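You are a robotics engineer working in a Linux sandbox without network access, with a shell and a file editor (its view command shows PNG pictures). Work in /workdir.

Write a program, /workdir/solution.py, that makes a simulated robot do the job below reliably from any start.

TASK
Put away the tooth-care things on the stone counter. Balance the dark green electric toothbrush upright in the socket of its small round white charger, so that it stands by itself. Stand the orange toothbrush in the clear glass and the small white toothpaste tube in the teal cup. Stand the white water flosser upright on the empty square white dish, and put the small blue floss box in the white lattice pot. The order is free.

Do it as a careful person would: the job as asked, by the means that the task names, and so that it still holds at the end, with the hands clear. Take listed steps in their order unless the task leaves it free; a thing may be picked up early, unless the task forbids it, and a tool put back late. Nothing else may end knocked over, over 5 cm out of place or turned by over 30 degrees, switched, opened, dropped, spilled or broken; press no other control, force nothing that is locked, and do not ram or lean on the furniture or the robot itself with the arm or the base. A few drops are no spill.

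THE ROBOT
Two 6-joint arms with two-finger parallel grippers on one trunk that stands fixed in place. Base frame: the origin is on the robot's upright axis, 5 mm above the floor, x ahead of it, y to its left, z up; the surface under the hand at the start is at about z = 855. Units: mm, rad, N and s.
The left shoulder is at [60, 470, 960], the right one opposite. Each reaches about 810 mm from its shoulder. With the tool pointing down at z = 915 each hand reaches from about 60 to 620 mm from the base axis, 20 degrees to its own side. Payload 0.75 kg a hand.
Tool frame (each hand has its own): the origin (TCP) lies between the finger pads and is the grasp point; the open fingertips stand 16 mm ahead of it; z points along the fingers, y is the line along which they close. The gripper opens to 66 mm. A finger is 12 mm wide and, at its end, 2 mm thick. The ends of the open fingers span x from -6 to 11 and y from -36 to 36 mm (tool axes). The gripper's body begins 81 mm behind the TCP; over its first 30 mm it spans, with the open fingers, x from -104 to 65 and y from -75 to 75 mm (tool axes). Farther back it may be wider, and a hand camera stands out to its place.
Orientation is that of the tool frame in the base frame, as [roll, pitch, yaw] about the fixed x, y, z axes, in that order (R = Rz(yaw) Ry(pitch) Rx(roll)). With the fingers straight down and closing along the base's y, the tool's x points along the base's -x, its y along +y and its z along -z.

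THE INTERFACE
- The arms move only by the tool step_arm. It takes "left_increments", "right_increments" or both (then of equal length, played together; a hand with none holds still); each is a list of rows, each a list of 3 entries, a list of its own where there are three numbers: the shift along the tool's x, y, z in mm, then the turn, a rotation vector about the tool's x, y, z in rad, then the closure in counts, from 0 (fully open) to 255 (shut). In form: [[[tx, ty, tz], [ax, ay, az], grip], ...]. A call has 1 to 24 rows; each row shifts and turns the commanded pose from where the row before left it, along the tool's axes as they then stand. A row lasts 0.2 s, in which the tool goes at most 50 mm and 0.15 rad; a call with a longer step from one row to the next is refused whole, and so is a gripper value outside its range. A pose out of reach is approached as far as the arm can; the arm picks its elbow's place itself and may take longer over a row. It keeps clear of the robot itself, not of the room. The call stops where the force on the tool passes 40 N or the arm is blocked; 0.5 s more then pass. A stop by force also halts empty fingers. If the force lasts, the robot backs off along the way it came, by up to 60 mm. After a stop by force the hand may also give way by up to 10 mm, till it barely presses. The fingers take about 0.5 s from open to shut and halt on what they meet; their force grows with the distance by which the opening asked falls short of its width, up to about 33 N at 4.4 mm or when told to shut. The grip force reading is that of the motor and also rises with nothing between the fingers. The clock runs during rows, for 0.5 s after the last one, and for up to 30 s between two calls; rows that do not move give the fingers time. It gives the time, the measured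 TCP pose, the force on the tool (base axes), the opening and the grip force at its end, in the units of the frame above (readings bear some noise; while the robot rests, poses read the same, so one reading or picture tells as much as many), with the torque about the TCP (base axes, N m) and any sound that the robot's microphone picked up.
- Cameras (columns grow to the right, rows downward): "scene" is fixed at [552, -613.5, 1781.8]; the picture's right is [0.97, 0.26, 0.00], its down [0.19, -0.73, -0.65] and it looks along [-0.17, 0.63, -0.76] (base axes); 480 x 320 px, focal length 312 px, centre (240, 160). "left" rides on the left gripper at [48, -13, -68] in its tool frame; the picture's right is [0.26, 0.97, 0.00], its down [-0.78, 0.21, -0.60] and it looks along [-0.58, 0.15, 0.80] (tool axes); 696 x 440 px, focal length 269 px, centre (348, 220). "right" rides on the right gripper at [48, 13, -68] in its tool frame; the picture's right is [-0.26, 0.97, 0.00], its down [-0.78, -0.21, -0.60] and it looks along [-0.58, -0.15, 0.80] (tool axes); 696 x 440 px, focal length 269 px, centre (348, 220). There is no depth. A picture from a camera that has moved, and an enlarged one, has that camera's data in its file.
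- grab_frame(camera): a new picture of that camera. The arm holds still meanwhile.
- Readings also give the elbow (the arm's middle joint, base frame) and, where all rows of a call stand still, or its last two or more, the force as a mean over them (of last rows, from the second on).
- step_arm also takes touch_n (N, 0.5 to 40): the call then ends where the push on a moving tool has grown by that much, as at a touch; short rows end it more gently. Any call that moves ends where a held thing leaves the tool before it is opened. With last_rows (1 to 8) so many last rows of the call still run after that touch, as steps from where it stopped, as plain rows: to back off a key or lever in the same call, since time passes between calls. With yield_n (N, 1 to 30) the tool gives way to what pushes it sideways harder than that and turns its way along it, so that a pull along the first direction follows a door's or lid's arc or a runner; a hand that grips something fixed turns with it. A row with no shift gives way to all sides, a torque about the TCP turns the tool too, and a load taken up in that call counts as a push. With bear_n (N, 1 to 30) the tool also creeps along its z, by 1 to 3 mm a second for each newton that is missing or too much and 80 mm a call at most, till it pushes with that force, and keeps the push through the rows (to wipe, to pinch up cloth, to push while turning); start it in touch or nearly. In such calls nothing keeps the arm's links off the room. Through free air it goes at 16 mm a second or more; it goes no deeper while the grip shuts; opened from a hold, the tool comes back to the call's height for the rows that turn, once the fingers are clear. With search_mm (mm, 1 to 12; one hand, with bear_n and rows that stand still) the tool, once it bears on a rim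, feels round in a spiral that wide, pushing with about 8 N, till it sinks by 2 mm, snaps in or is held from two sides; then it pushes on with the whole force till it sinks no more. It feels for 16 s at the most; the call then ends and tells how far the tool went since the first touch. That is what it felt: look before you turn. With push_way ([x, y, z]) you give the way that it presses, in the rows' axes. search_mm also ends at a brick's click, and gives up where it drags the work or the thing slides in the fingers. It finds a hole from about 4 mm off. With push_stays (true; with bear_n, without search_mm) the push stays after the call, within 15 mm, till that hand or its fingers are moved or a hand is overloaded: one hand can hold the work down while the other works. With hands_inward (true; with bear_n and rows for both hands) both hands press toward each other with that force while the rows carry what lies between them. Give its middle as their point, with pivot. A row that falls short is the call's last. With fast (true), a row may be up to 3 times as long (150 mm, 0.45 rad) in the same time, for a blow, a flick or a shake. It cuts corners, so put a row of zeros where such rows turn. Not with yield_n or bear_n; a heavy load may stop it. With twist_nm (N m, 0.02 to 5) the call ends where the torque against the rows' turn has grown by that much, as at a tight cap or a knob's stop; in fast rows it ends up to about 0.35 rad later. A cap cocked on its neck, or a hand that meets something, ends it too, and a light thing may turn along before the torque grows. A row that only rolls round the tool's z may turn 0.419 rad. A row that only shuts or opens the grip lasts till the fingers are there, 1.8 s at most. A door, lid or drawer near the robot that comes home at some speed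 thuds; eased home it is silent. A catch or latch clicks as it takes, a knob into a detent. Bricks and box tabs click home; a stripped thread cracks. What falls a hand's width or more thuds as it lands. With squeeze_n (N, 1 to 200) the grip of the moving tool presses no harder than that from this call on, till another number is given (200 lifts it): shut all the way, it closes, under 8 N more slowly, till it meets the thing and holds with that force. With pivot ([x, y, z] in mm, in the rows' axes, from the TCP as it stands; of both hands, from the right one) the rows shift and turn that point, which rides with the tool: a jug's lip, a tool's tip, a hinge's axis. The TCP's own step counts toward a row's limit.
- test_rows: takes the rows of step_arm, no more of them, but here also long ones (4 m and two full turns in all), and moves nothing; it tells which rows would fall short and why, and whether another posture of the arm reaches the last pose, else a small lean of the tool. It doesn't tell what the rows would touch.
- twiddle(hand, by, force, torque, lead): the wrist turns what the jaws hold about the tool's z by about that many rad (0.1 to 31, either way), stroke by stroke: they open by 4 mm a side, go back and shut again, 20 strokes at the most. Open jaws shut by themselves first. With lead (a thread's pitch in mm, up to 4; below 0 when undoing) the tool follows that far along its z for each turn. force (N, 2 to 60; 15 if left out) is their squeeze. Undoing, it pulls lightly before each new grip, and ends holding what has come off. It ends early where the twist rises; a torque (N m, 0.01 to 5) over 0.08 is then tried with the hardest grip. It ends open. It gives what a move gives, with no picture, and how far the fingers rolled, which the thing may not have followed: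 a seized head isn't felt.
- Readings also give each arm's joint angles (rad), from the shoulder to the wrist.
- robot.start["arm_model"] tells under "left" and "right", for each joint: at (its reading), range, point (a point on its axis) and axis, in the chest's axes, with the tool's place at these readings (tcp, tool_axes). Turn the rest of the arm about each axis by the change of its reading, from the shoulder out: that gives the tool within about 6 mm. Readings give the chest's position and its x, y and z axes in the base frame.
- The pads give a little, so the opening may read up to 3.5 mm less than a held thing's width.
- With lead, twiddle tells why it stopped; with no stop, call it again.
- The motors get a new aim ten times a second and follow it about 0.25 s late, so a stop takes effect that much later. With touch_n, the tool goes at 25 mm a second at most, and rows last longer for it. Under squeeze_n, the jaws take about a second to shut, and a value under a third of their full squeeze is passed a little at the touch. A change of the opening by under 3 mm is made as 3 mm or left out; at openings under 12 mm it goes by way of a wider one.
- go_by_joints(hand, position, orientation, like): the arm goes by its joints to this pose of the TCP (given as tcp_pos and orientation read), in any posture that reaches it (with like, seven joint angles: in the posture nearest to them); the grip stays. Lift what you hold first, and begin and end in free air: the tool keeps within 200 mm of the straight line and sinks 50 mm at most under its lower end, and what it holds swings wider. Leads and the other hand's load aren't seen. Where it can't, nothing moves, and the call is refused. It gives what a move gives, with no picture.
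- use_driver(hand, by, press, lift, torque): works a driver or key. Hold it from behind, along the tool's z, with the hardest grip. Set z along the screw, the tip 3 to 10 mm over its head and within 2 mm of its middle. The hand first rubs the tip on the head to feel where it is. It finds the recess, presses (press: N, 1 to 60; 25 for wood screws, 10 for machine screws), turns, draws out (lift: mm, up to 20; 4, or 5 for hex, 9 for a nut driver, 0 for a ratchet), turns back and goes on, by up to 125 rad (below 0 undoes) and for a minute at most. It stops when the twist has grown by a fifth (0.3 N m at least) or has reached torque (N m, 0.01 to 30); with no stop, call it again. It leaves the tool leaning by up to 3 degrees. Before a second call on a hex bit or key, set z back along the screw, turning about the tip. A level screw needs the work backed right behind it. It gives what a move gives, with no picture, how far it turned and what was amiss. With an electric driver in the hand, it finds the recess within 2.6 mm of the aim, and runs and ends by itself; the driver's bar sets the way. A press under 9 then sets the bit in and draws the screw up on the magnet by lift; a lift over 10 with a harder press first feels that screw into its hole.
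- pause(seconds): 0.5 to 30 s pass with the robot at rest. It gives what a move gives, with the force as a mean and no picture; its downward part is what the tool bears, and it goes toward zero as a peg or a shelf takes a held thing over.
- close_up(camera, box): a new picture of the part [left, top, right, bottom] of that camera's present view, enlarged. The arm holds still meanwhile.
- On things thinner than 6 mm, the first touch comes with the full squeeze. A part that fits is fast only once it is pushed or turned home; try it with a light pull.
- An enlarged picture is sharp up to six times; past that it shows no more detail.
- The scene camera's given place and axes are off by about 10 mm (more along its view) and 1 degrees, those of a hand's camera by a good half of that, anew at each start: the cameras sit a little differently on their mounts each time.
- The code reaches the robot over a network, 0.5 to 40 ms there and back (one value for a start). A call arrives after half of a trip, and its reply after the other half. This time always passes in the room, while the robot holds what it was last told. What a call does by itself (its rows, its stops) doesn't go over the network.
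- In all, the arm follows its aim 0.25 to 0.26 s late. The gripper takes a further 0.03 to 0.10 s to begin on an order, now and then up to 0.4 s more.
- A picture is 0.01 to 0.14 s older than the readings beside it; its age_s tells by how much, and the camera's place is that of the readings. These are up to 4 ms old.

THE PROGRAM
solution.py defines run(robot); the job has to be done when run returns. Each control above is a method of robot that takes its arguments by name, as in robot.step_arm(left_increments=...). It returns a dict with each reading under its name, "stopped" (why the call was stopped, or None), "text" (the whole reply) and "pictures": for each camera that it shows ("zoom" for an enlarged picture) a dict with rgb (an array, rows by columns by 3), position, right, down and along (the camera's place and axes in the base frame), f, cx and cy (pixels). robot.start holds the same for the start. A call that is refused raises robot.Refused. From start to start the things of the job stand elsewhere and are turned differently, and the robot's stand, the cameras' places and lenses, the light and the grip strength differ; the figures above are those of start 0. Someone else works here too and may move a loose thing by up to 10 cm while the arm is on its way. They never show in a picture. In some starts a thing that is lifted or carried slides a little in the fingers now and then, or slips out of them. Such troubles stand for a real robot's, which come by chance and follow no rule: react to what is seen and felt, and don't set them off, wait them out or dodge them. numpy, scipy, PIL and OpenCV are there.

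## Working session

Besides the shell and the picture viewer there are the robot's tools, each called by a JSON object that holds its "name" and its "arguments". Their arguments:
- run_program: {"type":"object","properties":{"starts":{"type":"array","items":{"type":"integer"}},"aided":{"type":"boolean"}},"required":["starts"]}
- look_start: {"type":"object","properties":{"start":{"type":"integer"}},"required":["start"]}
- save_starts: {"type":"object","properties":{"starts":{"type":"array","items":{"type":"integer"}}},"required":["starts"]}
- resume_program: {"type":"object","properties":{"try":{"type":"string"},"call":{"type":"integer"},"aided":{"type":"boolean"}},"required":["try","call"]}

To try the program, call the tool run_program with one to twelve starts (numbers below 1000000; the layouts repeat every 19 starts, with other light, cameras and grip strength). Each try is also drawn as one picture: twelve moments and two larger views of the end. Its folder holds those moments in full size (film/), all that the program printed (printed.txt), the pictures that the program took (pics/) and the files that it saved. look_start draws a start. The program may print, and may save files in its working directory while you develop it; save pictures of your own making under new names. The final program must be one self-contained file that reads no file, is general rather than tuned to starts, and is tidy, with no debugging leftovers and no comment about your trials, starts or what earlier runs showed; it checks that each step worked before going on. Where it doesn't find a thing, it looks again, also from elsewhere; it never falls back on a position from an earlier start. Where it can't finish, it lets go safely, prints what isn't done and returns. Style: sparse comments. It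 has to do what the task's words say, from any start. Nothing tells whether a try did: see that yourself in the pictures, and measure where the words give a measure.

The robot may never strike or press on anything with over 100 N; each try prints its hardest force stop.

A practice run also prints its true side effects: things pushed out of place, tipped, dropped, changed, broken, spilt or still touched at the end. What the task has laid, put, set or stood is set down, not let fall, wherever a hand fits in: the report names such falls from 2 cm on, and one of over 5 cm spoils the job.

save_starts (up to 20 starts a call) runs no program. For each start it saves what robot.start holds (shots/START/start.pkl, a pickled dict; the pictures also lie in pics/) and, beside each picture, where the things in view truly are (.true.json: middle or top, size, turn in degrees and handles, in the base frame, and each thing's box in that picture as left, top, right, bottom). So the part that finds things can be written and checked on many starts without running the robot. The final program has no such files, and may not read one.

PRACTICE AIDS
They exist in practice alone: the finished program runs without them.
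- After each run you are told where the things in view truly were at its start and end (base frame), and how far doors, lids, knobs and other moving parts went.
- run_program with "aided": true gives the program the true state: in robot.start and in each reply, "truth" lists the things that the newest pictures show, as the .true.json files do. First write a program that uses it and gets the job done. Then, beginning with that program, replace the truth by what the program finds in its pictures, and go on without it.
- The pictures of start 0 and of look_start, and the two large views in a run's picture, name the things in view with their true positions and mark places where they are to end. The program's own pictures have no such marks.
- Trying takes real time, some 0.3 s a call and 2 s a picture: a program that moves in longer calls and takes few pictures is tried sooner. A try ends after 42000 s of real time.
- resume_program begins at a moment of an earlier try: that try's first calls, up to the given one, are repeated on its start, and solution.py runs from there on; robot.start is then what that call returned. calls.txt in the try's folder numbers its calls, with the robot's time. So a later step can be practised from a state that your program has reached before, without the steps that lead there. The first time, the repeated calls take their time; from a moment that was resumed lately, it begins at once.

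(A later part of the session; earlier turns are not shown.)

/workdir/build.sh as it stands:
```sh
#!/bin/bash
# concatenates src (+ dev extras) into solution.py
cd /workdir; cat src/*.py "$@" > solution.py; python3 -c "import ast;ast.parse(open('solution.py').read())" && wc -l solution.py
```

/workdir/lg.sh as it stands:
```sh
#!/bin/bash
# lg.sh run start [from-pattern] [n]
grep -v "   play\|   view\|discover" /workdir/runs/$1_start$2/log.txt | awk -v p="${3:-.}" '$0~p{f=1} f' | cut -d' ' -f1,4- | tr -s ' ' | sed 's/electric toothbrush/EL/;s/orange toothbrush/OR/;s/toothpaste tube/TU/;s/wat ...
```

{"name": "run_program", "arguments": {"starts": [200,201,202,203,204,205,206,207,208,215]}}

```text
start 200: the program ran to its end; ended at 455 s after 620 calls; force stops 0; side effects: none; picture: runs/020_start200/film.png
truly, at the start (base frame, mm): electric toothbrush middle [542.0, -215.0, 980.0], turned 86.0 degrees; toothbrush charger top [667.0, -152.0, 881.0], turned -91.0 degrees; toothbrush middle [445.0, -207.0, 874.0], turned 86.0 degrees; tooth glass middle [544.0, -137.0, 919.0], turned 0.0 degrees; toothpaste tube middle [374.0, 45.0, 913.0], turned -61.0 degrees; rinsing cup middle [507.0, -15.0, 919.0], turned -179.0 degrees; water flosser middle [496.0, -479.0, 987.0], turned 123.0 degrees; tablet dish middle [534.0, -355.0, 873.0], turned 86.0 degrees; dental floss box middle [424.0, 117.0, 876.0], turned -26.0 degrees; lattice pot middle [554.0, 180.0, 911.0], turned 3.0 degrees; brush head middle [553.0, -216.0, 1082.0], turned to -40.0 degrees (shut -40.0, open 40.0); counter stop valve middle [524.0, 634.0, 969.0], turned to 90.0 degrees (shut 0.0, open 90.0); polishing cloth middle [537.0, 355.0, 875.0], its own corners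 [[660.0, 296.0, 872.0], [658.0, 300.0, 878.0], [418.0, 300.0, 878.0], [419.0, 296.0, 873.0]], 52% lying open; blue dental floss lid middle [424.0, 117.0, 891.0], turned to 11.9 degrees (shut 0.0, open 120.0)
truly, at the end (base frame, mm): electric toothbrush middle [667.0, -151.0, 992.0], turned 81.0 degrees; toothbrush charger top [667.0, -152.0, 881.0], turned -92.0 degrees; toothbrush middle [559.0, -122.0, 954.0], turned 47.0 degrees; tooth glass middle [544.0, -137.0, 919.0], turned 0.0 degrees; toothpaste tube middle [519.0, -26.0, 917.0], turned -46.0 degrees; rinsing cup middle [507.0, -15.0, 919.0], turned -179.0 degrees; water flosser middle [539.0, -352.0, 991.0], turned 132.0 degrees; tablet dish middle [534.0, -355.0, 873.0], turned 86.0 degrees; dental floss box middle [564.0, 184.0, 899.0], turned -75.0 degrees; lattice pot middle [554.0, 180.0, 911.0], turned 3.0 degrees; counter stop valve middle [524.0, 634.0, 969.0], turned to 90.0 degrees (shut 0.0, open 90.0); polishing cloth middle [537.0, 355.0, 875.0], its own corners [[660.0, 296.0, 872.0], [658.0, 300.0, 878.0], [418.0, 300.0, 878.0], [419.0, 296.0, 873.0]], 52% lying open; make-up brush middle [587.0, -669.0, 883.0], turned 88.0 degrees; gold ring middle [650.0, -577.0, 876.0], turned 87.0 degrees; pill crusher lever middle [738.0, -347.0, 999.0], turned to 0.0 degrees (shut 0.0, open 80.0); silver bangle middle [680.0, -499.0, 877.0], turned 86.0 degrees
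truly, parts that move: brush head turns from -40 (shut) to 40 (open) degrees: -40 at the start, -40 to -40 on the way, -40 at the end; counter stop valve turns from 0 (shut) to 90 (open) degrees: 90 at the start, 90 to 90 on the way, 90 at the end; blue dental floss lid turns from 0 (shut) to 120 (open) degrees: 11.9 at the start, 10.1 to 11.9 on the way, 10.1 at the end; water flosser button slides from 0 (shut) to 3 (open) mm: -0 at the start, -0 to -0 on the way, -0 at the end; electric toothbrush button slides from 0 (shut) to 2 (open) mm: -0 at the start, -0 to -0 on the way, -0 at the end; pill crusher lever turns from 0 (shut) to 80 (open) degrees: 0 at the start, 0 to 0 on the way, 0 at the end; facial steamer switch turns from -8 (shut) to 8 (open) degrees: -8 at the start, -8 to -8 on the way, -8 at the end
orange toothbrush: it cannot be set down as it is held

start 201: the program ran to its end; ended at 427 s after 580 calls; force stops 0; side effects: none; picture: runs/020_start201/film.png
truly, at the start (base frame, mm): electric toothbrush middle [568.0, 38.0, 970.0], turned 86.0 degrees; toothbrush charger top [693.0, 99.0, 871.0], turned -94.0 degrees; toothbrush middle [471.0, 48.0, 864.0], turned 86.0 degrees; tooth glass middle [479.0, 203.0, 909.0], turned -97.0 degrees; toothpaste tube middle [420.0, 315.0, 902.0], turned -143.0 degrees; rinsing cup middle [620.0, 351.0, 909.0], turned 168.0 degrees; water flosser middle [500.0, -307.0, 976.0], turned -25.0 degrees; tablet dish middle [549.0, -116.0, 863.0], turned -14.0 degrees; dental floss box middle [523.0, 332.0, 866.0], turned 148.0 degrees; lattice pot middle [627.0, 461.0, 900.0], turned -92.0 degrees; brush head middle [578.0, 37.0, 1072.0], turned to -40.0 degrees (shut -40.0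, open 40.0); blue dental floss lid middle [524.0, 333.0, 875.0], turned to -0.0 degrees (shut 0.0, open 120.0)
truly, at the end (base frame, mm): electric toothbrush middle [693.0, 99.0, 982.0], turned 75.0 degrees; toothbrush charger top [693.0, 99.0, 871.0], turned -95.0 degrees; toothbrush middle [495.0, 217.0, 944.0], turned 45.0 degrees; tooth glass middle [479.0, 203.0, 909.0], turned -97.0 degrees; toothpaste tube middle [629.0, 351.0, 906.0], turned 179.0 degrees; rinsing cup middle [620.0, 351.0, 909.0], turned 168.0 degrees; water flosser middle [548.0, -117.0, 980.0], turned -29.0 degrees; tablet dish middle [549.0, -116.0, 863.0], turned -14.0 degrees; dental floss box middle [628.0, 457.0, 869.0], turned -126.0 degrees; lattice pot middle [629.0, 458.0, 900.0], turned -91.0 degrees; polishing cloth middle [572.0, 609.0, 865.0], its own corners [[693.0, 547.0, 862.0], [692.0, 551.0, 868.0], [452.0, 555.0, 868.0], [452.0, 551.0, 862.0]], 52% lying open; blue dental floss lid middle [627.0, 458.0, 879.0], turned to -0.0 degrees (shut 0.0, open 120.0); make-up brush middle [606.0, -417.0, 874.0], turned 88.0 degrees
truly, parts that move: brush head turns from -40 (shut) to 40 (open) degrees: -40 at the start, -40 to -40 on the way, -40 at the end; blue dental floss lid turns from 0 (shut) to 120 (open) degrees: -0 at the start, -0 to -0 on the way, -0 at the end; water flosser button slides from 0 (shut) to 3 (open) mm: -0 at the start, -0 to -0 on the way, -0 at the end; electric toothbrush button slides from 0 (shut) to 2 (open) mm: -0 at the start, -0 to -0 on the way, -0 at the end; pill crusher lever turns from 0 (shut) to 80 (open) degrees: 0 at the start, 0 to 0 on the way, 0 at the end; ultrasonic cleaner lid turns from 0 (shut) to 100 (open) degrees: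 -0 at the start, -0 to -0 on the way, -0 at the end; facial steamer switch turns from -8 (shut) to 8 (open) degrees: -8 at the start, -8 to -8 on the way, -8 at the end
floss box: it is not where it was

start 202: the program ran to its end; ended at 401 s after 566 calls; force stops 0; side effects: none; picture: runs/020_start202/film.png
truly, at the start (base frame, mm): electric toothbrush middle [571.0, -188.0, 978.0], turned 93.0 degrees; toothbrush charger top [686.0, -111.0, 879.0], turned -86.0 degrees; toothbrush middle [473.0, -192.0, 872.0], turned 93.0 degrees; tooth glass middle [547.0, -111.0, 918.0], turned 180.0 degrees; toothpaste tube middle [479.0, -43.0, 911.0], turned -81.0 degrees; rinsing cup middle [561.0, 27.0, 918.0], turned 86.0 degrees; water flosser middle [547.0, -532.0, 985.0], turned -118.0 degrees; tablet dish middle [575.0, -303.0, 871.0], turned 83.0 degrees; dental floss box middle [476.0, 237.0, 874.0], turned -104.0 degrees; lattice pot middle [577.0, 228.0, 908.0], turned 56.0 degrees; brush head middle [581.0, -187.0, 1080.0], turned to -40.0 degrees (shut -40.0, open 40.0); blue dental floss lid middle [475.0, 238.0, 884.0], turned to -0.0 degrees (shut 0.0, open 120.0)
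truly, at the end (base frame, mm): electric toothbrush middle [686.0, -109.0, 990.0], turned 47.0 degrees; toothbrush charger top [686.0, -110.0, 879.0], turned -85.0 degrees; toothbrush middle [569.0, -110.0, 952.0], turned -8.0 degrees; tooth glass middle [547.0, -111.0, 918.0], turned 180.0 degrees; toothpaste tube middle [571.0, 19.0, 915.0], turned -49.0 degrees; rinsing cup middle [561.0, 27.0, 918.0], turned 86.0 degrees; water flosser middle [576.0, -301.0, 989.0], turned -122.0 degrees; tablet dish middle [575.0, -303.0, 871.0], turned 83.0 degrees; dental floss box middle [576.0, 230.0, 896.0], turned 24.0 degrees; lattice pot middle [576.0, 227.0, 908.0], turned 55.0 degrees; counter stop valve middle [450.0, 653.0, 967.0], turned to 90.0 degrees (shut 0.0, open 90.0); water flosser button middle [586.0, -307.0, 996.0], slid to -0.0 (shut 0.0, open 3.0); polishing cloth middle [496.0, 378.0, 873.0], its own corners [[625.0, 334.0, 871.0], [623.0, 338.0, 876.0], [385.0, 309.0, 876.0], [386.0, 304.0, 871.0]], 52% lying open; blue dental floss lid middle [572.0, 239.0, 896.0], turned to -0.0 degrees (shut 0.0, open 120.0)
truly, parts that move: brush head turns from -40 (shut) to 40 (open) degrees: -40 at the start, -40 to -40 on the way, -40 at the end; blue dental floss lid turns from 0 (shut) to 120 (open) degrees: -0 at the start, -0 to -0 on the way, -0 at the end; electric toothbrush button slides from 0 (shut) to 2 (open) mm: -0 at the start, -0 to -0 on the way, -0 at the end; pill crusher lever turns from 0 (shut) to 80 (open) degrees: 0 at the start, 0 to 0 on the way, 0 at the end; counter stop valve turns from 0 (shut) to 90 (open) degrees: 90 at the start, 90 to 90 on the way, 90 at the end; water flosser button slides from 0 (shut) to 3 (open) mm: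 -0 at the start, -0 to -0 on the way, -0 at the end; facial steamer switch turns from -8 (shut) to 8 (open) degrees: -8 at the start, -8 to -8 on the way, -8 at the end

start 203: the program crashed; ended at 326 s after 322 calls; force stops 0; side effects: sonic brush is still touched; picture: runs/020_start203/film.png
truly, at the start (base frame, mm): electric toothbrush middle [487.0, -109.0, 971.0], turned 93.0 degrees; toothbrush charger top [603.0, -33.0, 872.0], turned -87.0 degrees; toothbrush middle [389.0, -111.0, 865.0], turned 93.0 degrees; tooth glass middle [456.0, -29.0, 910.0], turned 60.0 degrees; toothpaste tube middle [376.0, 113.0, 904.0], turned -36.0 degrees; rinsing cup middle [518.0, 83.0, 910.0], turned 93.0 degrees; water flosser middle [397.0, -429.0, 977.0], turned -104.0 degrees; tablet dish middle [497.0, -261.0, 864.0], turned 2.0 degrees; dental floss box middle [412.0, 312.0, 866.0], turned 40.0 degrees; lattice pot middle [503.0, 187.0, 901.0], turned 78.0 degrees; brush head middle [497.0, -108.0, 1073.0], turned to -40.0 degrees (shut -40.0, open 40.0); blue dental floss lid middle [412.0, 312.0, 875.0], turned to -0.0 degrees (shut 0.0, open 120.0); pill crusher lever middle [696.0, -219.0, 990.0], turned to 0.0 degrees (shut 0.0, open 80.0); toothbrush charger middle [603.0, -33.0, 874.0], turned -87.0 degrees; pill crusher middle [647.0, -222.0, 886.0], turned -87.0 degrees
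truly, at the end (base frame, mm): electric toothbrush middle [488.0, -110.0, 972.0], turned 91.0 degrees; toothbrush charger top [603.0, -33.0, 872.0], turned -87.0 degrees; toothbrush middle [389.0, -111.0, 865.0], turned 93.0 degrees; tooth glass middle [456.0, -29.0, 910.0], turned 60.0 degrees; toothpaste tube middle [376.0, 113.0, 904.0], turned -36.0 degrees; rinsing cup middle [518.0, 83.0, 910.0], turned 93.0 degrees; water flosser middle [397.0, -429.0, 977.0], turned -104.0 degrees; tablet dish middle [497.0, -261.0, 864.0], turned 2.0 degrees; dental floss box middle [412.0, 312.0, 866.0], turned 40.0 degrees; lattice pot middle [503.0, 187.0, 901.0], turned 78.0 degrees; brush head middle [498.0, -112.0, 1074.0], turned to -40.0 degrees (shut -40.0, open 40.0); toothbrush charger middle [603.0, -33.0, 874.0], turned -87.0 degrees; pill crusher lever middle [696.0, -219.0, 990.0], turned to 0.0 degrees (shut 0.0, open 80.0); pill crusher middle [647.0, -222.0, 886.0], turned -87.0 degrees; toothbrush charger cord middle [736.0, -14.0, 867.0]; facial steamer switch middle [775.0, -95.0, 895.0], turned to -8.0 degrees (shut -8.0, open 8.0)
truly, parts that move: brush head turns from -40 (shut) to 40 (open) degrees: -40 at the start, -40 to -40 on the way, -40 at the end; blue dental floss lid turns from 0 (shut) to 120 (open) degrees: -0 at the start, -0 to -0 on the way, -0 at the end; pill crusher lever turns from 0 (shut) to 80 (open) degrees: 0 at the start, 0 to 0 on the way, 0 at the end; electric toothbrush button slides from 0 (shut) to 2 (open) mm: -0 at the start, -0 to -0 on the way, -0 at the end; water flosser button slides from 0 (shut) to 3 (open) mm: -0 at the start, -0 to -0 on the way, -0 at the end; ultrasonic cleaner lid turns from 0 (shut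) to 100 (open) degrees: -0 at the start, -0 to -0 on the way, -0 at the end; counter stop valve turns from 0 (shut) to 90 (open) degrees: 90 at the start, 90 to 90 on the way, 90 at the end; facial steamer switch turns from -8 (shut) to 8 (open) degrees: -8 at the start, -8 to -8 on the way, -8 at the end
ptions,
        ^^^^^^^^^^^^^^^^^^^^^^^^^^^
    )
    ^
    J, _nfev = _dense_difference(fun_wrapped, x0, f0, h,
               ~~~~~~~~~~~~~~~~~^^^^^^^^^^^^^^^^^^^^^^^^
                             use_one_sided, method,
                             ^^^^^^^^^^^^^^^^^^^^^^
                             mf)
                             ^^^
    df = [f_eval - f0 for f_eval in f_evals]
                                    ^^^^^^^
    f = np.atleast_1d(self.fun(x, *self.args, **self.kwargs))
                      ~~~~~~~~^^^^^^^^^^^^^^^^^^^^^^^^^^^^^^
    return np.atleast_1d(self.fun(x))
                         ~~~~~~~~^^^
    return self.f(x, *self.args, **self.kwargs)
           ~~~~~~^^^^^^^^^^^^^^^^^^^^^^^^^^^^^^
  File "solution.py", line 239, in misfit
    D = inv(T) @ self.reading(q)
                 ~~~~~~~~~~~~^^^
  File "solution.py", line 276, in reading
    return self.links(motors, frame(p=self.shoulder))[2]
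           ~~~~~~~~~~^^^^^^^^^^^^^^^^^^^^^^^^^^^^^^^^
  File "solution.py", line 265, in links
    a, b, c, d, e, f = np.moveaxis(q, -1, 0)
                       ~~~~~~~~~~~^^^^^^^^^^
    source = normalize_axis_tuple(source, a.ndim, 'source')
    axis = tuple(normalize_axis_index(ax, ndim, argname) for ax in axis)
                ^^^^^^^^^^^^^^^^^^^^^^^^^^^^^^^^^^^^^^^^^^^^^^^^^^^^^^^^
RecursionError: maximum recursion depth exceeded

start 204: the program ran to its end; ended at 347 s after 509 calls; force stops 0; side effects: none; picture: runs/020_start204/film.png
truly, at the start (base frame, mm): electric toothbrush middle [577.0, 272.0, 974.0], turned 91.0 degrees; toothbrush charger top [696.0, 343.0, 875.0], turned -89.0 degrees; toothbrush middle [479.0, 272.0, 868.0], turned 91.0 degrees; tooth glass middle [600.0, 348.0, 913.0], turned 173.0 degrees; toothpaste tube middle [473.0, 556.0, 906.0], turned 63.0 degrees; rinsing cup middle [626.0, 478.0, 913.0], turned 178.0 degrees; water flosser middle [406.0, 55.0, 980.0], turned -5.0 degrees; tablet dish middle [572.0, 152.0, 867.0], turned -78.0 degrees; dental floss box middle [448.0, 457.0, 869.0], turned 115.0 degrees; lattice pot middle [577.0, 603.0, 906.0], turned -128.0 degrees; blue dental floss lid middle [447.0, 456.0, 885.0], turned to 16.5 degrees (shut 0.0, open 120.0)
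truly, at the end (base frame, mm): electric toothbrush middle [695.0, 344.0, 986.0], turned 98.0 degrees; toothbrush charger top [695.0, 344.0, 875.0], turned -89.0 degrees; toothbrush middle [616.0, 360.0, 948.0], turned 46.0 degrees; tooth glass middle [600.0, 348.0, 913.0], turned 173.0 degrees; toothpaste tube middle [634.0, 479.0, 910.0], turned -1.0 degrees; rinsing cup middle [626.0, 478.0, 913.0], turned 178.0 degrees; water flosser middle [574.0, 151.0, 984.0], turned 20.0 degrees; tablet dish middle [572.0, 152.0, 867.0], turned -78.0 degrees; dental floss box middle [574.0, 602.0, 883.0], turned 177.0 degrees; lattice pot middle [575.0, 603.0, 906.0], turned -129.0 degrees; blue dental floss lid middle [574.0, 600.0, 869.0], turned to 13.3 degrees (shut 0.0, open 120.0); water flosser button middle [571.0, 162.0, 992.0], slid to -0.0 (shut 0.0, open 3.0)
truly, parts that move: blue dental floss lid turns from 0 (shut) to 120 (open) degrees: 16.5 at the start, 13.3 to 17.9 on the way, 13.3 at the end; water flosser button slides from 0 (shut) to 3 (open) mm: -0 at the start, -0 to -0 on the way, -0 at the end; brush head turns from -40 (shut) to 40 (open) degrees: -40 at the start, -40 to -40 on the way, -40 at the end; electric toothbrush button slides from 0 (shut) to 2 (open) mm: -0 at the start, -0 to -0 on the way, -0 at the end; pill crusher lever turns from 0 (shut) to 80 (open) degrees: 0 at the start, 0 to 0 on the way, 0 at the end; make-up mirror glass turns from 0 (shut) to 50 (open) degrees: -0 at the start, -0 to -0 on the way, -0 at the end; facial steamer switch turns from -8 (shut) to 8 (open) degrees: -8 at the start, -8 to -8 on the way, -8 at the end

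start 205: the program ran to its end; ended at 481 s after 617 calls; force stops 0; side effects: none; picture: runs/020_start205/film.png
truly, at the start (base frame, mm): electric toothbrush middle [523.0, 10.0, 971.0], turned 95.0 degrees; toothbrush charger top [636.0, 91.0, 872.0], turned -85.0 degrees; toothbrush middle [426.0, 3.0, 865.0], turned 95.0 degrees; tooth glass middle [496.0, 105.0, 910.0], turned -86.0 degrees; toothpaste tube middle [333.0, 168.0, 903.0], turned -156.0 degrees; rinsing cup middle [515.0, 208.0, 910.0], turned 121.0 degrees; water flosser middle [386.0, -180.0, 977.0], turned 3.0 degrees; tablet dish middle [528.0, -134.0, 864.0], turned -175.0 degrees; dental floss box middle [354.0, 440.0, 866.0], turned -153.0 degrees; lattice pot middle [511.0, 395.0, 903.0], turned -54.0 degrees; water flosser button middle [385.0, -169.0, 985.0], slid to -0.0 (shut 0.0, open 3.0); blue dental floss lid middle [355.0, 438.0, 885.0], turned to 22.4 degrees (shut 0.0, open 120.0); make-up brush middle [636.0, -432.0, 875.0], turned 97.0 degrees; toothbrush charger middle [636.0, 91.0, 874.0], turned -85.0 degrees
truly, at the end (base frame, mm): electric toothbrush middle [635.0, 91.0, 983.0], turned 51.0 degrees; toothbrush charger top [635.0, 91.0, 872.0], turned -85.0 degrees; toothbrush middle [511.0, 120.0, 944.0], turned 45.0 degrees; tooth glass middle [496.0, 105.0, 910.0], turned -86.0 degrees; toothpaste tube middle [516.0, 210.0, 907.0], turned -105.0 degrees; rinsing cup middle [515.0, 208.0, 910.0], turned 121.0 degrees; water flosser middle [527.0, -133.0, 981.0], turned -18.0 degrees; tablet dish middle [528.0, -134.0, 864.0], turned -175.0 degrees; dental floss box middle [511.0, 412.0, 888.0], turned 173.0 degrees; lattice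 pot middle [510.0, 395.0, 903.0], turned -54.0 degrees; blue dental floss lid middle [509.0, 394.0, 888.0], turned to 21.7 degrees (shut 0.0, open 120.0); polishing cloth middle [432.0, 573.0, 865.0], its own corners [[562.0, 533.0, 863.0], [560.0, 537.0, 869.0], [322.0, 501.0, 869.0], [324.0, 497.0, 863.0]], 52% lying open; make-up brush middle [636.0, -432.0, 875.0], turned 97.0 degrees; water flosser button middle [531.0, -123.0, 989.0], slid to -0.0 (shut 0.0, open 3.0); counter stop valve middle [377.0, 847.0, 960.0], turned to 90.0 degrees (shut 0.0, open 90.0)
truly, parts that move: water flosser button slides from 0 (shut) to 3 (open) mm: -0 at the start, -0 to -0 on the way, -0 at the end; blue dental floss lid turns from 0 (shut) to 120 (open) degrees: 22.4 at the start, 21.7 to 22.4 on the way, 21.7 at the end; brush head turns from -40 (shut) to 40 (open) degrees: -40 at the start, -40 to -40 on the way, -40 at the end; electric toothbrush button slides from 0 (shut) to 2 (open) mm: -0 at the start, -0 to -0 on the way, -0 at the end; pill crusher lever turns from 0 (shut) to 80 (open) degrees: 0 at the start, 0 to 0 on the way, 0 at the end; facial steamer switch turns from -8 (shut) to 8 (open) degrees: -8 at the start, -8 to -8 on the way, -8 at the end; counter stop valve turns from 0 (shut) to 90 (open) degrees: 90 at the start, 90 to 90 on the way, 90 at the end; dental top drawer slides from 0 (shut) to 380 (open) mm: 75.3 at the start, 75.3 to 75.3 on the way, 75.3 at the end
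orange toothbrush: stopped in row 4 (left hand): the held thing left the tool; the commanded pose is now the measured one

start 206: the program ran to its end; ended at 359 s after 522 calls; force stops 0; side effects: none; picture: runs/020_start206/film.png
truly, at the start (base frame, mm): electric toothbrush middle [523.0, 82.0, 977.0], turned 89.0 degrees; toothbrush charger top [644.0, 150.0, 878.0], turned -90.0 degrees; toothbrush middle [426.0, 85.0, 871.0], turned 89.0 degrees; tooth glass middle [536.0, 161.0, 916.0], turned -144.0 degrees; toothpaste tube middle [361.0, 247.0, 910.0], turned 124.0 degrees; rinsing cup middle [518.0, 260.0, 916.0], turned 175.0 degrees; water flosser middle [394.0, -197.0, 984.0], turned 28.0 degrees; tablet dish middle [520.0, -15.0, 870.0], turned -2.0 degrees; dental floss box middle [345.0, 356.0, 873.0], turned -1.0 degrees; lattice pot middle [542.0, 455.0, 908.0], turned -31.0 degrees; blue dental floss lid middle [345.0, 355.0, 883.0], turned to -0.0 degrees (shut 0.0, open 120.0); brush head middle [533.0, 82.0, 1079.0], turned to -40.0 degrees (shut -40.0, open 40.0); water flosser button middle [389.0, -187.0, 991.0], slid to -0.0 (shut 0.0, open 3.0); make-up brush middle [595.0, -370.0, 881.0], turned 91.0 degrees
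truly, at the end (base frame, mm): electric toothbrush middle [643.0, 150.0, 989.0], turned 24.0 degrees; toothbrush charger top [643.0, 150.0, 878.0], turned -91.0 degrees; toothbrush middle [552.0, 173.0, 952.0], turned 46.0 degrees; tooth glass middle [536.0, 160.0, 916.0], turned -144.0 degrees; toothpaste tube middle [520.0, 260.0, 914.0], turned 151.0 degrees; rinsing cup middle [518.0, 260.0, 916.0], turned 175.0 degrees; water flosser middle [522.0, -19.0, 988.0], turned 69.0 degrees; tablet dish middle [520.0, -15.0, 870.0], turned -2.0 degrees; dental floss box middle [544.0, 456.0, 877.0], turned -94.0 degrees; lattice pot middle [545.0, 454.0, 908.0], turned -31.0 degrees; blue dental floss lid middle [543.0, 456.0, 887.0], turned to -0.0 degrees (shut 0.0, open 120.0); polishing cloth middle [490.0, 651.0, 872.0], its own corners [[615.0, 598.0, 869.0], [614.0, 602.0, 875.0], [374.0, 590.0, 875.0], [374.0, 586.0, 870.0]], 52% lying open; make-up brush middle [595.0, -370.0, 881.0], turned 91.0 degrees; brush head middle [647.0, 141.0, 1091.0], turned to -40.0 degrees (shut -40.0, open 40.0); wax disc middle [663.0, -444.0, 876.0], turned 89.0 degrees
truly, parts that move: blue dental floss lid turns from 0 (shut) to 120 (open) degrees: -0 at the start, -0 to -0 on the way, -0 at the end; brush head turns from -40 (shut) to 40 (open) degrees: -40 at the start, -40 to -40 on the way, -40 at the end; water flosser button slides from 0 (shut) to 3 (open) mm: -0 at the start, -0 to -0 on the way, -0 at the end; electric toothbrush button slides from 0 (shut) to 2 (open) mm: -0 at the start, -0 to -0 on the way, -0 at the end; pill crusher lever turns from 0 (shut) to 80 (open) degrees: 0 at the start, 0 to 0 on the way, 0 at the end; facial steamer switch turns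 from -8 (shut) to 8 (open) degrees: -8 at the start, -8 to -8 on the way, -8 at the end; basin cupboard right door turns from 0 (shut) to 95 (open) degrees: 14.2 at the start, 14.2 to 14.2 on the way, 14.2 at the end

start 207: the program ran to its end; ended at 372 s after 516 calls; force stops 0; side effects: none; picture: runs/020_start207/film.png
truly, at the start (base frame, mm): electric toothbrush middle [515.0, 1.0, 961.0], turned 89.0 degrees; toothbrush charger top [636.0, 70.0, 862.0], turned -91.0 degrees; toothbrush middle [418.0, 4.0, 855.0], turned 89.0 degrees; tooth glass middle [537.0, 74.0, 900.0], turned 87.0 degrees; toothpaste tube middle [402.0, 209.0, 893.0], turned 51.0 degrees; rinsing cup middle [519.0, 168.0, 900.0], turned 4.0 degrees; water flosser middle [504.0, -318.0, 967.0], turned -149.0 degrees; tablet dish middle [514.0, -139.0, 854.0], turned 89.0 degrees; dental floss box middle [402.0, 419.0, 857.0], turned 155.0 degrees; lattice pot middle [536.0, 337.0, 890.0], turned -163.0 degrees; brush head middle [525.0, 1.0, 1063.0], turned to -40.0 degrees (shut -40.0, open 40.0); blue dental floss lid middle [402.0, 418.0, 874.0], turned to 21.3 degrees (shut 0.0, open 120.0)
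truly, at the end (base frame, mm): electric toothbrush middle [636.0, 69.0, 973.0], turned 73.0 degrees; toothbrush charger top [636.0, 69.0, 862.0], turned -90.0 degrees; toothbrush middle [552.0, 86.0, 936.0], turned 48.0 degrees; tooth glass middle [537.0, 74.0, 900.0], turned 87.0 degrees; toothpaste tube middle [530.0, 167.0, 897.0], turned -2.0 degrees; rinsing cup middle [519.0, 168.0, 900.0], turned 4.0 degrees; water flosser middle [514.0, -139.0, 971.0], turned -110.0 degrees; tablet dish middle [514.0, -139.0, 854.0], turned 89.0 degrees; dental floss box middle [540.0, 325.0, 877.0], turned -174.0 degrees; lattice pot middle [535.0, 337.0, 890.0], turned -163.0 degrees; polishing cloth middle [481.0, 571.0, 856.0], its own corners [[606.0, 518.0, 853.0], [605.0, 522.0, 859.0], [365.0, 510.0, 859.0], [365.0, 505.0, 853.0]], 52% lying open; blue dental floss lid middle [538.0, 342.0, 879.0], turned to 21.0 degrees (shut 0.0, open 120.0); make-up brush middle [588.0, -450.0, 865.0], turned 91.0 degrees; water flosser button middle [525.0, -143.0, 979.0], slid to -0.0 (shut 0.0, open 3.0); wax disc middle [657.0, -476.0, 861.0], turned 89.0 degrees; wax disc middle [656.0, -524.0, 861.0], turned 89.0 degrees
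truly, parts that move: brush head turns from -40 (shut) to 40 (open) degrees: -40 at the start, -40 to -40 on the way, -40 at the end; blue dental floss lid turns from 0 (shut) to 120 (open) degrees: 21.3 at the start, 21 to 21.3 on the way, 21 at the end; water flosser button slides from 0 (shut) to 3 (open) mm: -0 at the start, -0 to -0 on the way, -0 at the end; electric toothbrush button slides from 0 (shut) to 2 (open) mm: -0 at the start, -0 to -0 on the way, -0 at the end; pill crusher lever turns from 0 (shut) to 80 (open) degrees: 0 at the start, 0 to 0 on the way, 0 at the end; facial steamer switch turns from -8 (shut) to 8 (open) degrees: -8 at the start, -8 to -8 on the way, -8 at the end

start 208: the program ran to its end; ended at 451 s after 557 calls; force stops 0; side effects: none; picture: runs/020_start208/film.png
truly, at the start (base frame, mm): electric toothbrush middle [550.0, -9.0, 972.0], turned 90.0 degrees; toothbrush charger top [670.0, 60.0, 873.0], turned -89.0 degrees; toothbrush middle [452.0, -7.0, 866.0], turned 90.0 degrees; tooth glass middle [558.0, 82.0, 912.0], turned -124.0 degrees; toothpaste tube middle [451.0, 309.0, 905.0], turned 46.0 degrees; rinsing cup middle [465.0, 189.0, 912.0], turned 166.0 degrees; water flosser middle [498.0, -314.0, 979.0], turned -52.0 degrees; tablet dish middle [549.0, -149.0, 865.0], turned 90.0 degrees; dental floss box middle [461.0, 383.0, 868.0], turned -128.0 degrees; lattice pot middle [587.0, 411.0, 904.0], turned -60.0 degrees; blue dental floss lid middle [463.0, 382.0, 887.0], turned to 22.5 degrees (shut 0.0, open 120.0); make-up brush middle [620.0, -460.0, 876.0], turned 92.0 degrees
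truly, at the end (base frame, mm): electric toothbrush middle [668.0, 60.0, 984.0], turned 47.0 degrees; toothbrush charger top [668.0, 60.0, 873.0], turned -89.0 degrees; toothbrush middle [578.0, 80.0, 947.0], turned 0.0 degrees; tooth glass middle [558.0, 82.0, 912.0], turned -124.0 degrees; toothpaste tube middle [467.0, 188.0, 909.0], turned 28.0 degrees; rinsing cup middle [465.0, 189.0, 912.0], turned 166.0 degrees; water flosser middle [550.0, -151.0, 983.0], turned -30.0 degrees; tablet dish middle [549.0, -149.0, 865.0], turned 90.0 degrees; dental floss box middle [602.0, 416.0, 890.0], turned 118.0 degrees; lattice pot middle [588.0, 411.0, 904.0], turned -61.0 degrees; polishing cloth middle [513.0, 560.0, 867.0], its own corners [[638.0, 507.0, 865.0], [637.0, 511.0, 870.0], [397.0, 498.0, 870.0], [398.0, 494.0, 865.0]], 52% lying open; blue dental floss lid middle [586.0, 407.0, 890.0], turned to 22.3 degrees (shut 0.0, open 120.0); make-up brush middle [620.0, -460.0, 876.0], turned 92.0 degrees; water flosser button middle [556.0, -141.0, 990.0], slid to -0.0 (shut 0.0, open 3.0)
truly, parts that move: blue dental floss lid turns from 0 (shut) to 120 (open) degrees: 22.5 at the start, 22.3 to 22.5 on the way, 22.3 at the end; water flosser button slides from 0 (shut) to 3 (open) mm: -0 at the start, -0 to -0 on the way, -0 at the end; brush head turns from -40 (shut) to 40 (open) degrees: -40 at the start, -40 to -40 on the way, -40 at the end; electric toothbrush button slides from 0 (shut) to 2 (open) mm: -0 at the start, -0 to -0 on the way, -0 at the end; pill crusher lever turns from 0 (shut) to 80 (open) degrees: 0 at the start, 0 to 0 on the way, 0 at the end; counter stop valve turns from 0 (shut) to 90 (open) degrees: 90 at the start, 90 to 90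 on the way, 90 at the end; facial steamer switch turns from -8 (shut) to 8 (open) degrees: -8 at the start, -8 to -8 on the way, -8 at the end

start 215: the program ran to its end; ended at 396 s after 524 calls; force stops 0; side effects: none; picture: runs/020_start215/film.png
truly, at the start (base frame, mm): electric toothbrush middle [505.0, 13.0, 965.0], turned 88.0 degrees; toothbrush charger top [627.0, 80.0, 866.0], turned -92.0 degrees; toothbrush middle [408.0, 18.0, 859.0], turned 88.0 degrees; tooth glass middle [529.0, 108.0, 904.0], turned 178.0 degrees; toothpaste tube middle [483.0, 295.0, 898.0], turned -30.0 degrees; rinsing cup middle [483.0, 207.0, 904.0], turned 138.0 degrees; water flosser middle [419.0, -331.0, 971.0], turned -77.0 degrees; tablet dish middle [492.0, -91.0, 858.0], turned 92.0 degrees; dental floss box middle [410.0, 382.0, 861.0], turned -19.0 degrees; lattice pot middle [508.0, 370.0, 896.0], turned -97.0 degrees; make-up sponge middle [567.0, -780.0, 866.0]; blue dental floss lid middle [410.0, 383.0, 876.0], turned to 14.9 degrees (shut 0.0, open 120.0); nail gel brush middle [595.0, -704.0, 860.0], turned 92.0 degrees; nail gel pot middle [663.0, -641.0, 864.0], turned 88.0 degrees; stand with press-on nails middle [685.0, -742.0, 865.0], turned -92.0 degrees; make-up mirror glass middle [709.0, -913.0, 1054.0], turned to -0.0 degrees (shut 0.0, open 50.0)
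truly, at the end (base frame, mm): electric toothbrush middle [627.0, 80.0, 977.0], turned 98.0 degrees; toothbrush charger top [627.0, 80.0, 866.0], turned -92.0 degrees; toothbrush middle [550.0, 106.0, 939.0], turned -1.0 degrees; tooth glass middle [529.0, 108.0, 904.0], turned 178.0 degrees; toothpaste tube middle [485.0, 207.0, 902.0], turned -30.0 degrees; rinsing cup middle [483.0, 207.0, 904.0], turned 138.0 degrees; water flosser middle [491.0, -90.0, 975.0], turned -69.0 degrees; tablet dish middle [492.0, -91.0, 858.0], turned 92.0 degrees; dental floss box middle [519.0, 375.0, 882.0], turned 83.0 degrees; lattice pot middle [507.0, 371.0, 896.0], turned -97.0 degrees; blue dental floss lid middle [504.0, 377.0, 882.0], turned to 14.9 degrees (shut 0.0, open 120.0); polishing cloth middle [480.0, 583.0, 860.0], its own corners [[604.0, 528.0, 857.0], [603.0, 532.0, 863.0], [363.0, 524.0, 863.0], [364.0, 519.0, 857.0]], 52% lying open; make-up brush middle [566.0, -439.0, 870.0], turned 90.0 degrees; wax disc middle [639.0, -467.0, 865.0], turned 88.0 degrees; wax disc middle [637.0, -514.0, 865.0], turned 88.0 degrees; gold ring middle [626.0, -345.0, 861.0], turned 89.0 degrees
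truly, parts that move: blue dental floss lid turns from 0 (shut) to 120 (open) degrees: 14.9 at the start, 14.8 to 15.5 on the way, 14.9 at the end; make-up mirror glass turns from 0 (shut) to 50 (open) degrees: -0 at the start, -0 to -0 on the way, -0 at the end; water flosser button slides from 0 (shut) to 3 (open) mm: -0 at the start, -0 to -0 on the way, -0 at the end; brush head turns from -40 (shut) to 40 (open) degrees: -40 at the start, -40 to -40 on the way, -40 at the end; electric toothbrush button slides from 0 (shut) to 2 (open) mm: -0 at the start, -0 to -0 on the way, -0 at the end; pill crusher lever turns from 0 (shut) to 80 (open) degrees: 0 at the start, 0 to 0 on the way, 0 at the end; ultrasonic cleaner lid turns from 0 (shut) to 100 (open) degrees: -0 at the start, -0 to -0 on the way, -0 at the end; facial steamer switch turns from -8 (shut) to 8 (open) degrees: -8 at the start, -8 to -8 on the way, -8 at the end
```

```bash
cd /workdir; grep -A32 "EXC" runs/020_start203/log.txt | cut -c1-150; W=150 ./lg.sh 020 203 . 20
```

```text
322 326s r818 EXC Traceback (most recent call last):
  File "solution.py", line 2160, in run
    try: _run(SPY)
         ~~~~^^^^^
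  File "solution.py", line 2097, in run
    put_away(rig, tracker, Room(rig.stone.z, things, rig.arms, views), holders)
    ~~~~~~~~^^^^^^^^^^^^^^^^^^^^^^^^^^^^^^^^^^^^^^^^^^^^^^^^^^^^^^^^^^^^^^^^^^^
  File "solution.py", line 2073, in put_away
    transfer.carry_out()
    ~~~~~~~~~~~~~~~~~~^^
  File "solution.py", line 1988, in carry_out
    self.grab()
    ~~~~~~~~~^^
  File "solution.py", line 1850, in grab
    self.lift()
    ~~~~~~~~~^^
  File "solution.py", line 1853, in lift
    self.rig.slide(self.arm, shifted(self.arm.pose, height * UP))
    ~~~~~~~~~~~~~~^^^^^^^^^^^^^^^^^^^^^^^^^^^^^^^^^^^^^^^^^^^^^^^
  File "solution.py", line 1471, in slide
    self.follow({arm: Q}, speed, **options)
    ~~~~~~~~~~~^^^^^^^^^^^^^^^^^^^^^^^^^^^^
  File "solution.py", line 1455, in follow
    self.play({arm: paced(arm, np.r_[[arm.target + arm.offset], Q[1:]], speed) - arm.offset
    ~~~~~~~~~^^^^^^^^^^^^^^^^^^^^^^^^^^^^^^^^^^^^^^^^^^^^^^^^^^^^^^^^^^^^^^^^^^^^^^^^^^^^^^
               for arm, Q in paths.items()}, **options)
               ^^^^^^^^^^^^^^^^^^^^^^^^^^^^^^^^^^^^^^^^
  File "solution.py", line 2139, in g
    n=SPY.n; r=f(self,*a,**k); after(self,r,SPY.n-n,*a,**k); return r
                               ~~~~~^^^^^^^^^^^^^^^^^^^^^^^
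  File "solution.py", line 2148, in _ff
    t=HELD.get(a); load=type(t.thing).__name__ if t and t.holding() else '-'
                                                        ~~~~~~~~~^^
68 find #1 dish [496.2 -259.4 864.1] moved [0.1 0.1 -0. ] 0.2° lean 0.0 foot -0.2 0.74 0.94
68 review []
72 refit #2 EL [485.7 -109. 970.1] moved [0. 0.2 0.3] 0.0° lean 0.0 foot 0.5 0.76 2.31
77 refit #3 EL [485.6 -108.9 970.1] moved [-0.1 0.1 0. ] 0.0° lean 0.0 foot 0.6 0.76 1.90
79 gripped 25.30 26.00
322 EXC Traceback (most recent call last):
 "solution.py", line 2160, in run
 try: _run(SPY)
 ~~~~^^^^^
 "solution.py", line 2097, in run
 put_away(rig, tracker, Room(rig.stone.z, things, rig.arms, views), holders)
 ~~~~~~~~^^^^^^^^^^^^^^^^^^^^^^^^^^^^^^^^^^^^^^^^^^^^^^^^^^^^^^^^^^^^^^^^^^^
 "solution.py", line 2073, in put_away
 transfer.carry_out()
 ~~~~~~~~~~~~~~~~~~^^
 "solution.py", line 1988, in carry_out
 self.grab()
 ~~~~~~~~~^^
 "solution.py", line 1850, in grab
 self.lift()
```

```bash
cd /workdir && W=150 ./lg.sh 020 200 "refit.*orange" 70 | grep -v " miss"; echo; W=150 ./lg.sh 020 205 "refit.*orange" 40 | grep -v " miss"
```

```text
325 refit #27 OR [446.5 -212.8 873. ] moved [-0.1 -0.5 -0.1] 3.3° lean 89.7 foot -0.6 0.80 1.97
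330 refit #28 OR [446.8 -213. 872.3] moved [0.3 -0.2 -0.6] 1.3° lean 89.4 foot -1.4 0.79 1.60
332 gripped 5.20 5.94
339 held #29 OR [445. -213.1 896.2] moved [-2.2 0.1 0.3] 6.1° lean 89.9 foot 23.0 0.74 1.07
339 SETBACK OR it cannot be set down as it is held
345 held #30 OR [445. -213. 896.3] moved [-0.1 0.1 0.1] 0.5° lean 89.9 foot 23.1 0.75 1.08
349 held #31 OR [444.9 -212.9 896.3] moved [-0. 0.1 -0. ] 0.2° lean 89.9 foot 23.1 0.75 1.08
354 held #32 OR [434.1 -164. 915.4] moved [0.6 0.9 0.5] 0.5° lean 89.0 foot 41.4 0.71 0.98
359 held #33 OR [423.2 -128.3 907.5] moved [-0.1 -0.5 0. ] 5.4° lean 89.7 foot 33.8 0.69 0.85
364 held #34 OR [406.5 -92.5 901.6] moved [-1. 0.5 -1. ] 2.4° lean 90.0 foot 27.9 0.73 0.89
369 held #35 OR [409. -92. 899.3] moved [0.6 0.2 1. ] 1.2° lean 90.8 foot 25.1 0.73 0.59
374 held #36 OR [409.1 -91.7 884.9] moved [0.2 -0.4 -0.7] 2.0° lean 90.1 foot 11.5 0.68 0.57
379 held #37 OR [407.9 -91.3 873.6] moved [-0.4 0.1 0.1] 3.1° lean 90.7 foot -0.8 0.74 0.56
407 in #38 EL [669. -160.3 993.2] moved [-0.5 1.3 0.3] 25.5° lean 0.2 foot 15.8 0.86 2.83 [0.2 0.4 4. ]
407 mouth BOX 0.26 0.27 0.27 0.16 0.31 0.16
407 mouth TU 0.00 0.32 0.07 0.22 0.25
407 recount []
424 review []
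428 refit #39 OR [408.9 -90.6 873.7] moved [0.2 -0.4 -0.3] 1.0° lean 89.9 foot 0.2 0.79 1.77
434 refit #40 OR [408.7 -90.7 873.5] moved [-0.2 -0.1 -0.2] 0.8° lean 90.1 foot 0.2 0.80 1.64
436 gripped 5.20 5.94
443 held #41 OR [407.3 -93. 897.7] moved [-1.8 -1.5 -0.2] 2.6° lean 90.9 foot 23.4 0.78 1.04
450 held #42 OR [433.2 -107.4 925.9] moved [-1. -0.1 -0.5] 3.1° lean 73.6 foot 29.2 0.64 1.45
457 held #43 OR [452.1 -117.2 953.5] moved [-0.2 0.1 0.3] 2.2° lean 63.2 foot 42.0 0.74 1.72
464 held #44 OR [493.7 -150.4 1031.2] moved [-1.2 -0.9 -2.2] 1.8° lean 38.8 foot 91.5 0.76 1.36
471 held #45 OR [563.9 -128.6 1074.2] moved [0.3 0.3 1.5] 2.4° lean 17.9 foot 120.3 0.73 1.18
478 held #46 OR [564.2 -129.4 1075.9] moved [-0.8 -0.6 -0.8] 2.1° lean 19.3 foot 122.7 0.77 1.15
485 held #47 OR [564.4 -129.1 1003.7] moved [0.3 -0.7 -1.3] 0.6° lean 19.7 foot 50.6 0.79 1.48
493 held #48 OR [564.1 -128.8 957.1] moved [-0.3 -0.1 0.1] 2.0° lean 19.5 foot 3.9 0.73 1.66
500 in #49 OR [562.5 -128.6 953.5] moved [-1.7 0.1 -3.5] 7.7° lean 20.1 foot 0.6 0.40 1.97 [-6.9 -5.1 -1.9]
500 in #50 OR [560.6 -130.7 952.4] moved [-3.6 -1.9 -4.6] 18.0° lean 28.4 foot 4.2 0.75 1.97 [-16.6 -15.8 2.2]
518 find #51 charger [669.9 -69. 881.4] moved [0.9 91.8 -0.5] 0.0° lean 0.0 foot -0.3 0.13 0.72
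518 review []
522 refit #52 FL [493.2 -485.8 985.9] moved [0.8 0.7 0.2] 0.8° lean 0.0 foot -0.2 0.73 2.18
527 refit #53 FL [493.5 -486.9 985.6] moved [0.3 -1.1 -0.2] 1.4° lean 0.0 foot -0.4 0.74 2.14
529 gripped 33.70 33.00
537 held #54 FL [493.9 -486.3 1010.8] moved [-0.6 1.1 0.4] 1.2° lean 0.5 foot 24.5 0.73 1.85
544 held #55 FL [498.3 -452.9 1025.5] moved [-0.3 -0.1 0.1] 0.6° lean 0.4 foot 39.2 0.72 1.92
551 held #56 FL [512.9 -421.3 1022.1] moved [-0.1 -0.1 0.3] 0.3° lean 0.1 foot 36.0 0.74 1.92
558 held #57 FL [527.9 -385.8 1019.7] moved [0.7 1.4 1. ] 0.4° lean 0.4 foot 33.5 0.70 1.91
565 held #58 FL [534.5 -362.5 1014.9] moved [-0.3 -1.3 -0.7] 0.4° lean 0.5 foot 28.6 0.71 1.93
572 held #59 FL [536.3 -361. 1014.7] moved [-0.1 -0.2 0. ] 0.4° lean 0.7 foot 28.1 0.70 1.93
579 held #60 FL [535.7 -358.7 1002.7] moved [0.2 0.2 -0.1] 0.5° lean 0.1 foot 16.6 0.68 1.94
587 held #61 FL [537.3 -360.8 989.9] moved [-0.3 -0. -0.4] 0.3° lean 0.2 foot 3.7 0.71 1.95
594 in #62 FL [538.5 -360. 989.9] moved [1.1 0.8 -0. ] 0.4° lean 0.3 foot 3.7 0.72 2.22 [-4.7 -6.1 1.4]

319 refit #24 OR [424.1 4.6 866.1] moved [-0. 0.1 -0.1] 0.6° lean 89.8 foot -0.6 0.84 2.46
326 refit #25 OR [424.4 4.9 866.1] moved [0.3 0.4 -0.1] 0.2° lean 89.7 foot -0.7 0.83 2.14
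332 gripped 6.80 8.97
337 held #26 OR [422.6 4.6 890.9] moved [-0.5 -0.3 0.6] 0.4° lean 89.9 foot 24.3 0.83 1.12
342 held #27 OR [396.5 46.6 922.7] moved [0.5 0.1 -0.9] 1.4° lean 90.3 foot 56.0 0.80 1.14
347 held #28 OR [373.4 152. 908.7] moved [-0.3 0.2 0.5] 1.5° lean 90.6 foot 41.5 0.81 1.10
352 held #29 OR [372.1 183.4 890.9] moved [0. -0.6 -0.3] 1.4° lean 90.5 foot 23.6 0.83 1.07
357 held #30 OR [372.1 184.5 891.6] moved [-0.1 0.1 0.6] 1.7° lean 90.0 foot 25.1 0.81 1.12
362 held #31 OR [359.4 223.5 896.9] moved [0.2 0.1 -0.4] 2.4° lean 90.4 foot 29.9 0.82 1.05
363 TEXT stopped in row 4 (left hand): the held thing left the tool; the commanded pose is now the measured one ["left joints allow a turn about the t
363 SETBACK OR stopped in row 4 (left hand): the held thing left the tool; the commanded pose is now the measured one
390 in #32 EL [632.7 91.8 986.3] moved [-0.1 -0.5 0.8] 3.9° lean 0.2 foot 16.6 0.87 3.15 [-0.2 0.5 4.6]
390 in #33 OR [359.4 223.5 896.9] moved [0. 0. 0.] 0.0° lean 90.4 foot 29.9 0.00 0.00 [-135.8 128.8 28.4]
390 in #34 OR [468.4 133.8 944.5] moved [109. -89.7 47.6] 69.3° lean 27.6 foot 2.1 0.10 3.32 [-45.6 -8.4 0. ]
390 in #35 OR [466.8 120.4 945.7] moved [107.4 -103. 48.8] 179.1° lean 18.7 foot -1.5 0.10 3.68 [-27.9 -14.4 -4.1]
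390 find #36 OR [338.4 230.9 866.3] moved [-21. 7.5 -30.6] 170.6° lean 90.1 foot -0.4 0.81 0.67
390 mouth BOX 0.27 0.08 0.04 0.07
390 mouth TU 0.06 0.26 0.15 0.31 0.27
390 recount []
406 review []
410 refit #37 OR [338.5 231.1 866. ] moved [0.1 -0.2 -0.2] 1.5° lean 89.6 foot -0.8 0.82 2.52
415 refit #38 OR [338.4 231. 866.1] moved [-0.1 -0.1 0.1] 0.5° lean 89.6 foot -0.6 0.81 2.45
418 gripped 5.10 5.98
426 held #39 OR [338.6 230.2 892. ] moved [0.5 0.1 0.5] 6.8° lean 89.5 foot 25.4 0.81 1.46
434 held #40 OR [365.2 209. 920.3] moved [0.6 -0.6 -0.6] 1.1° lean 82.5 foot 44.4 0.79 1.53
442 held #41 OR [434.9 173.2 1010.1] moved [1.1 0.2 0.4] 1.1° lean 53.0 foot 92.7 0.81 1.39
450 held #42 OR [512.2 123.7 1066.9] moved [0.6 0.5 -0.6] 3.6° lean 18.7 foot 120.0 0.79 1.14
458 held #43 OR [511.3 123.9 1068.2] moved [0.2 0.4 -0.2] 7.5° lean 18.7 foot 121.4 0.79 1.17
466 held #44 OR [511. 123.8 1068.4] moved [0.2 -0.1 0.6] 1.0° lean 19.2 foot 121.8 0.75 1.20
```

```bash
cd /workdir && sed -i 's/if t and t.holding() else/if t and t.grasp is not None and a.opening>SHUT else/' dev/spy.py && ./build.sh dev/spy.py && rm -rf runs/019_start*/pics runs/020_start*/pics && df -h . | tail -1
```

```text
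2175 solution.py
/dev/vda        252G   13G   69G  16% /
```

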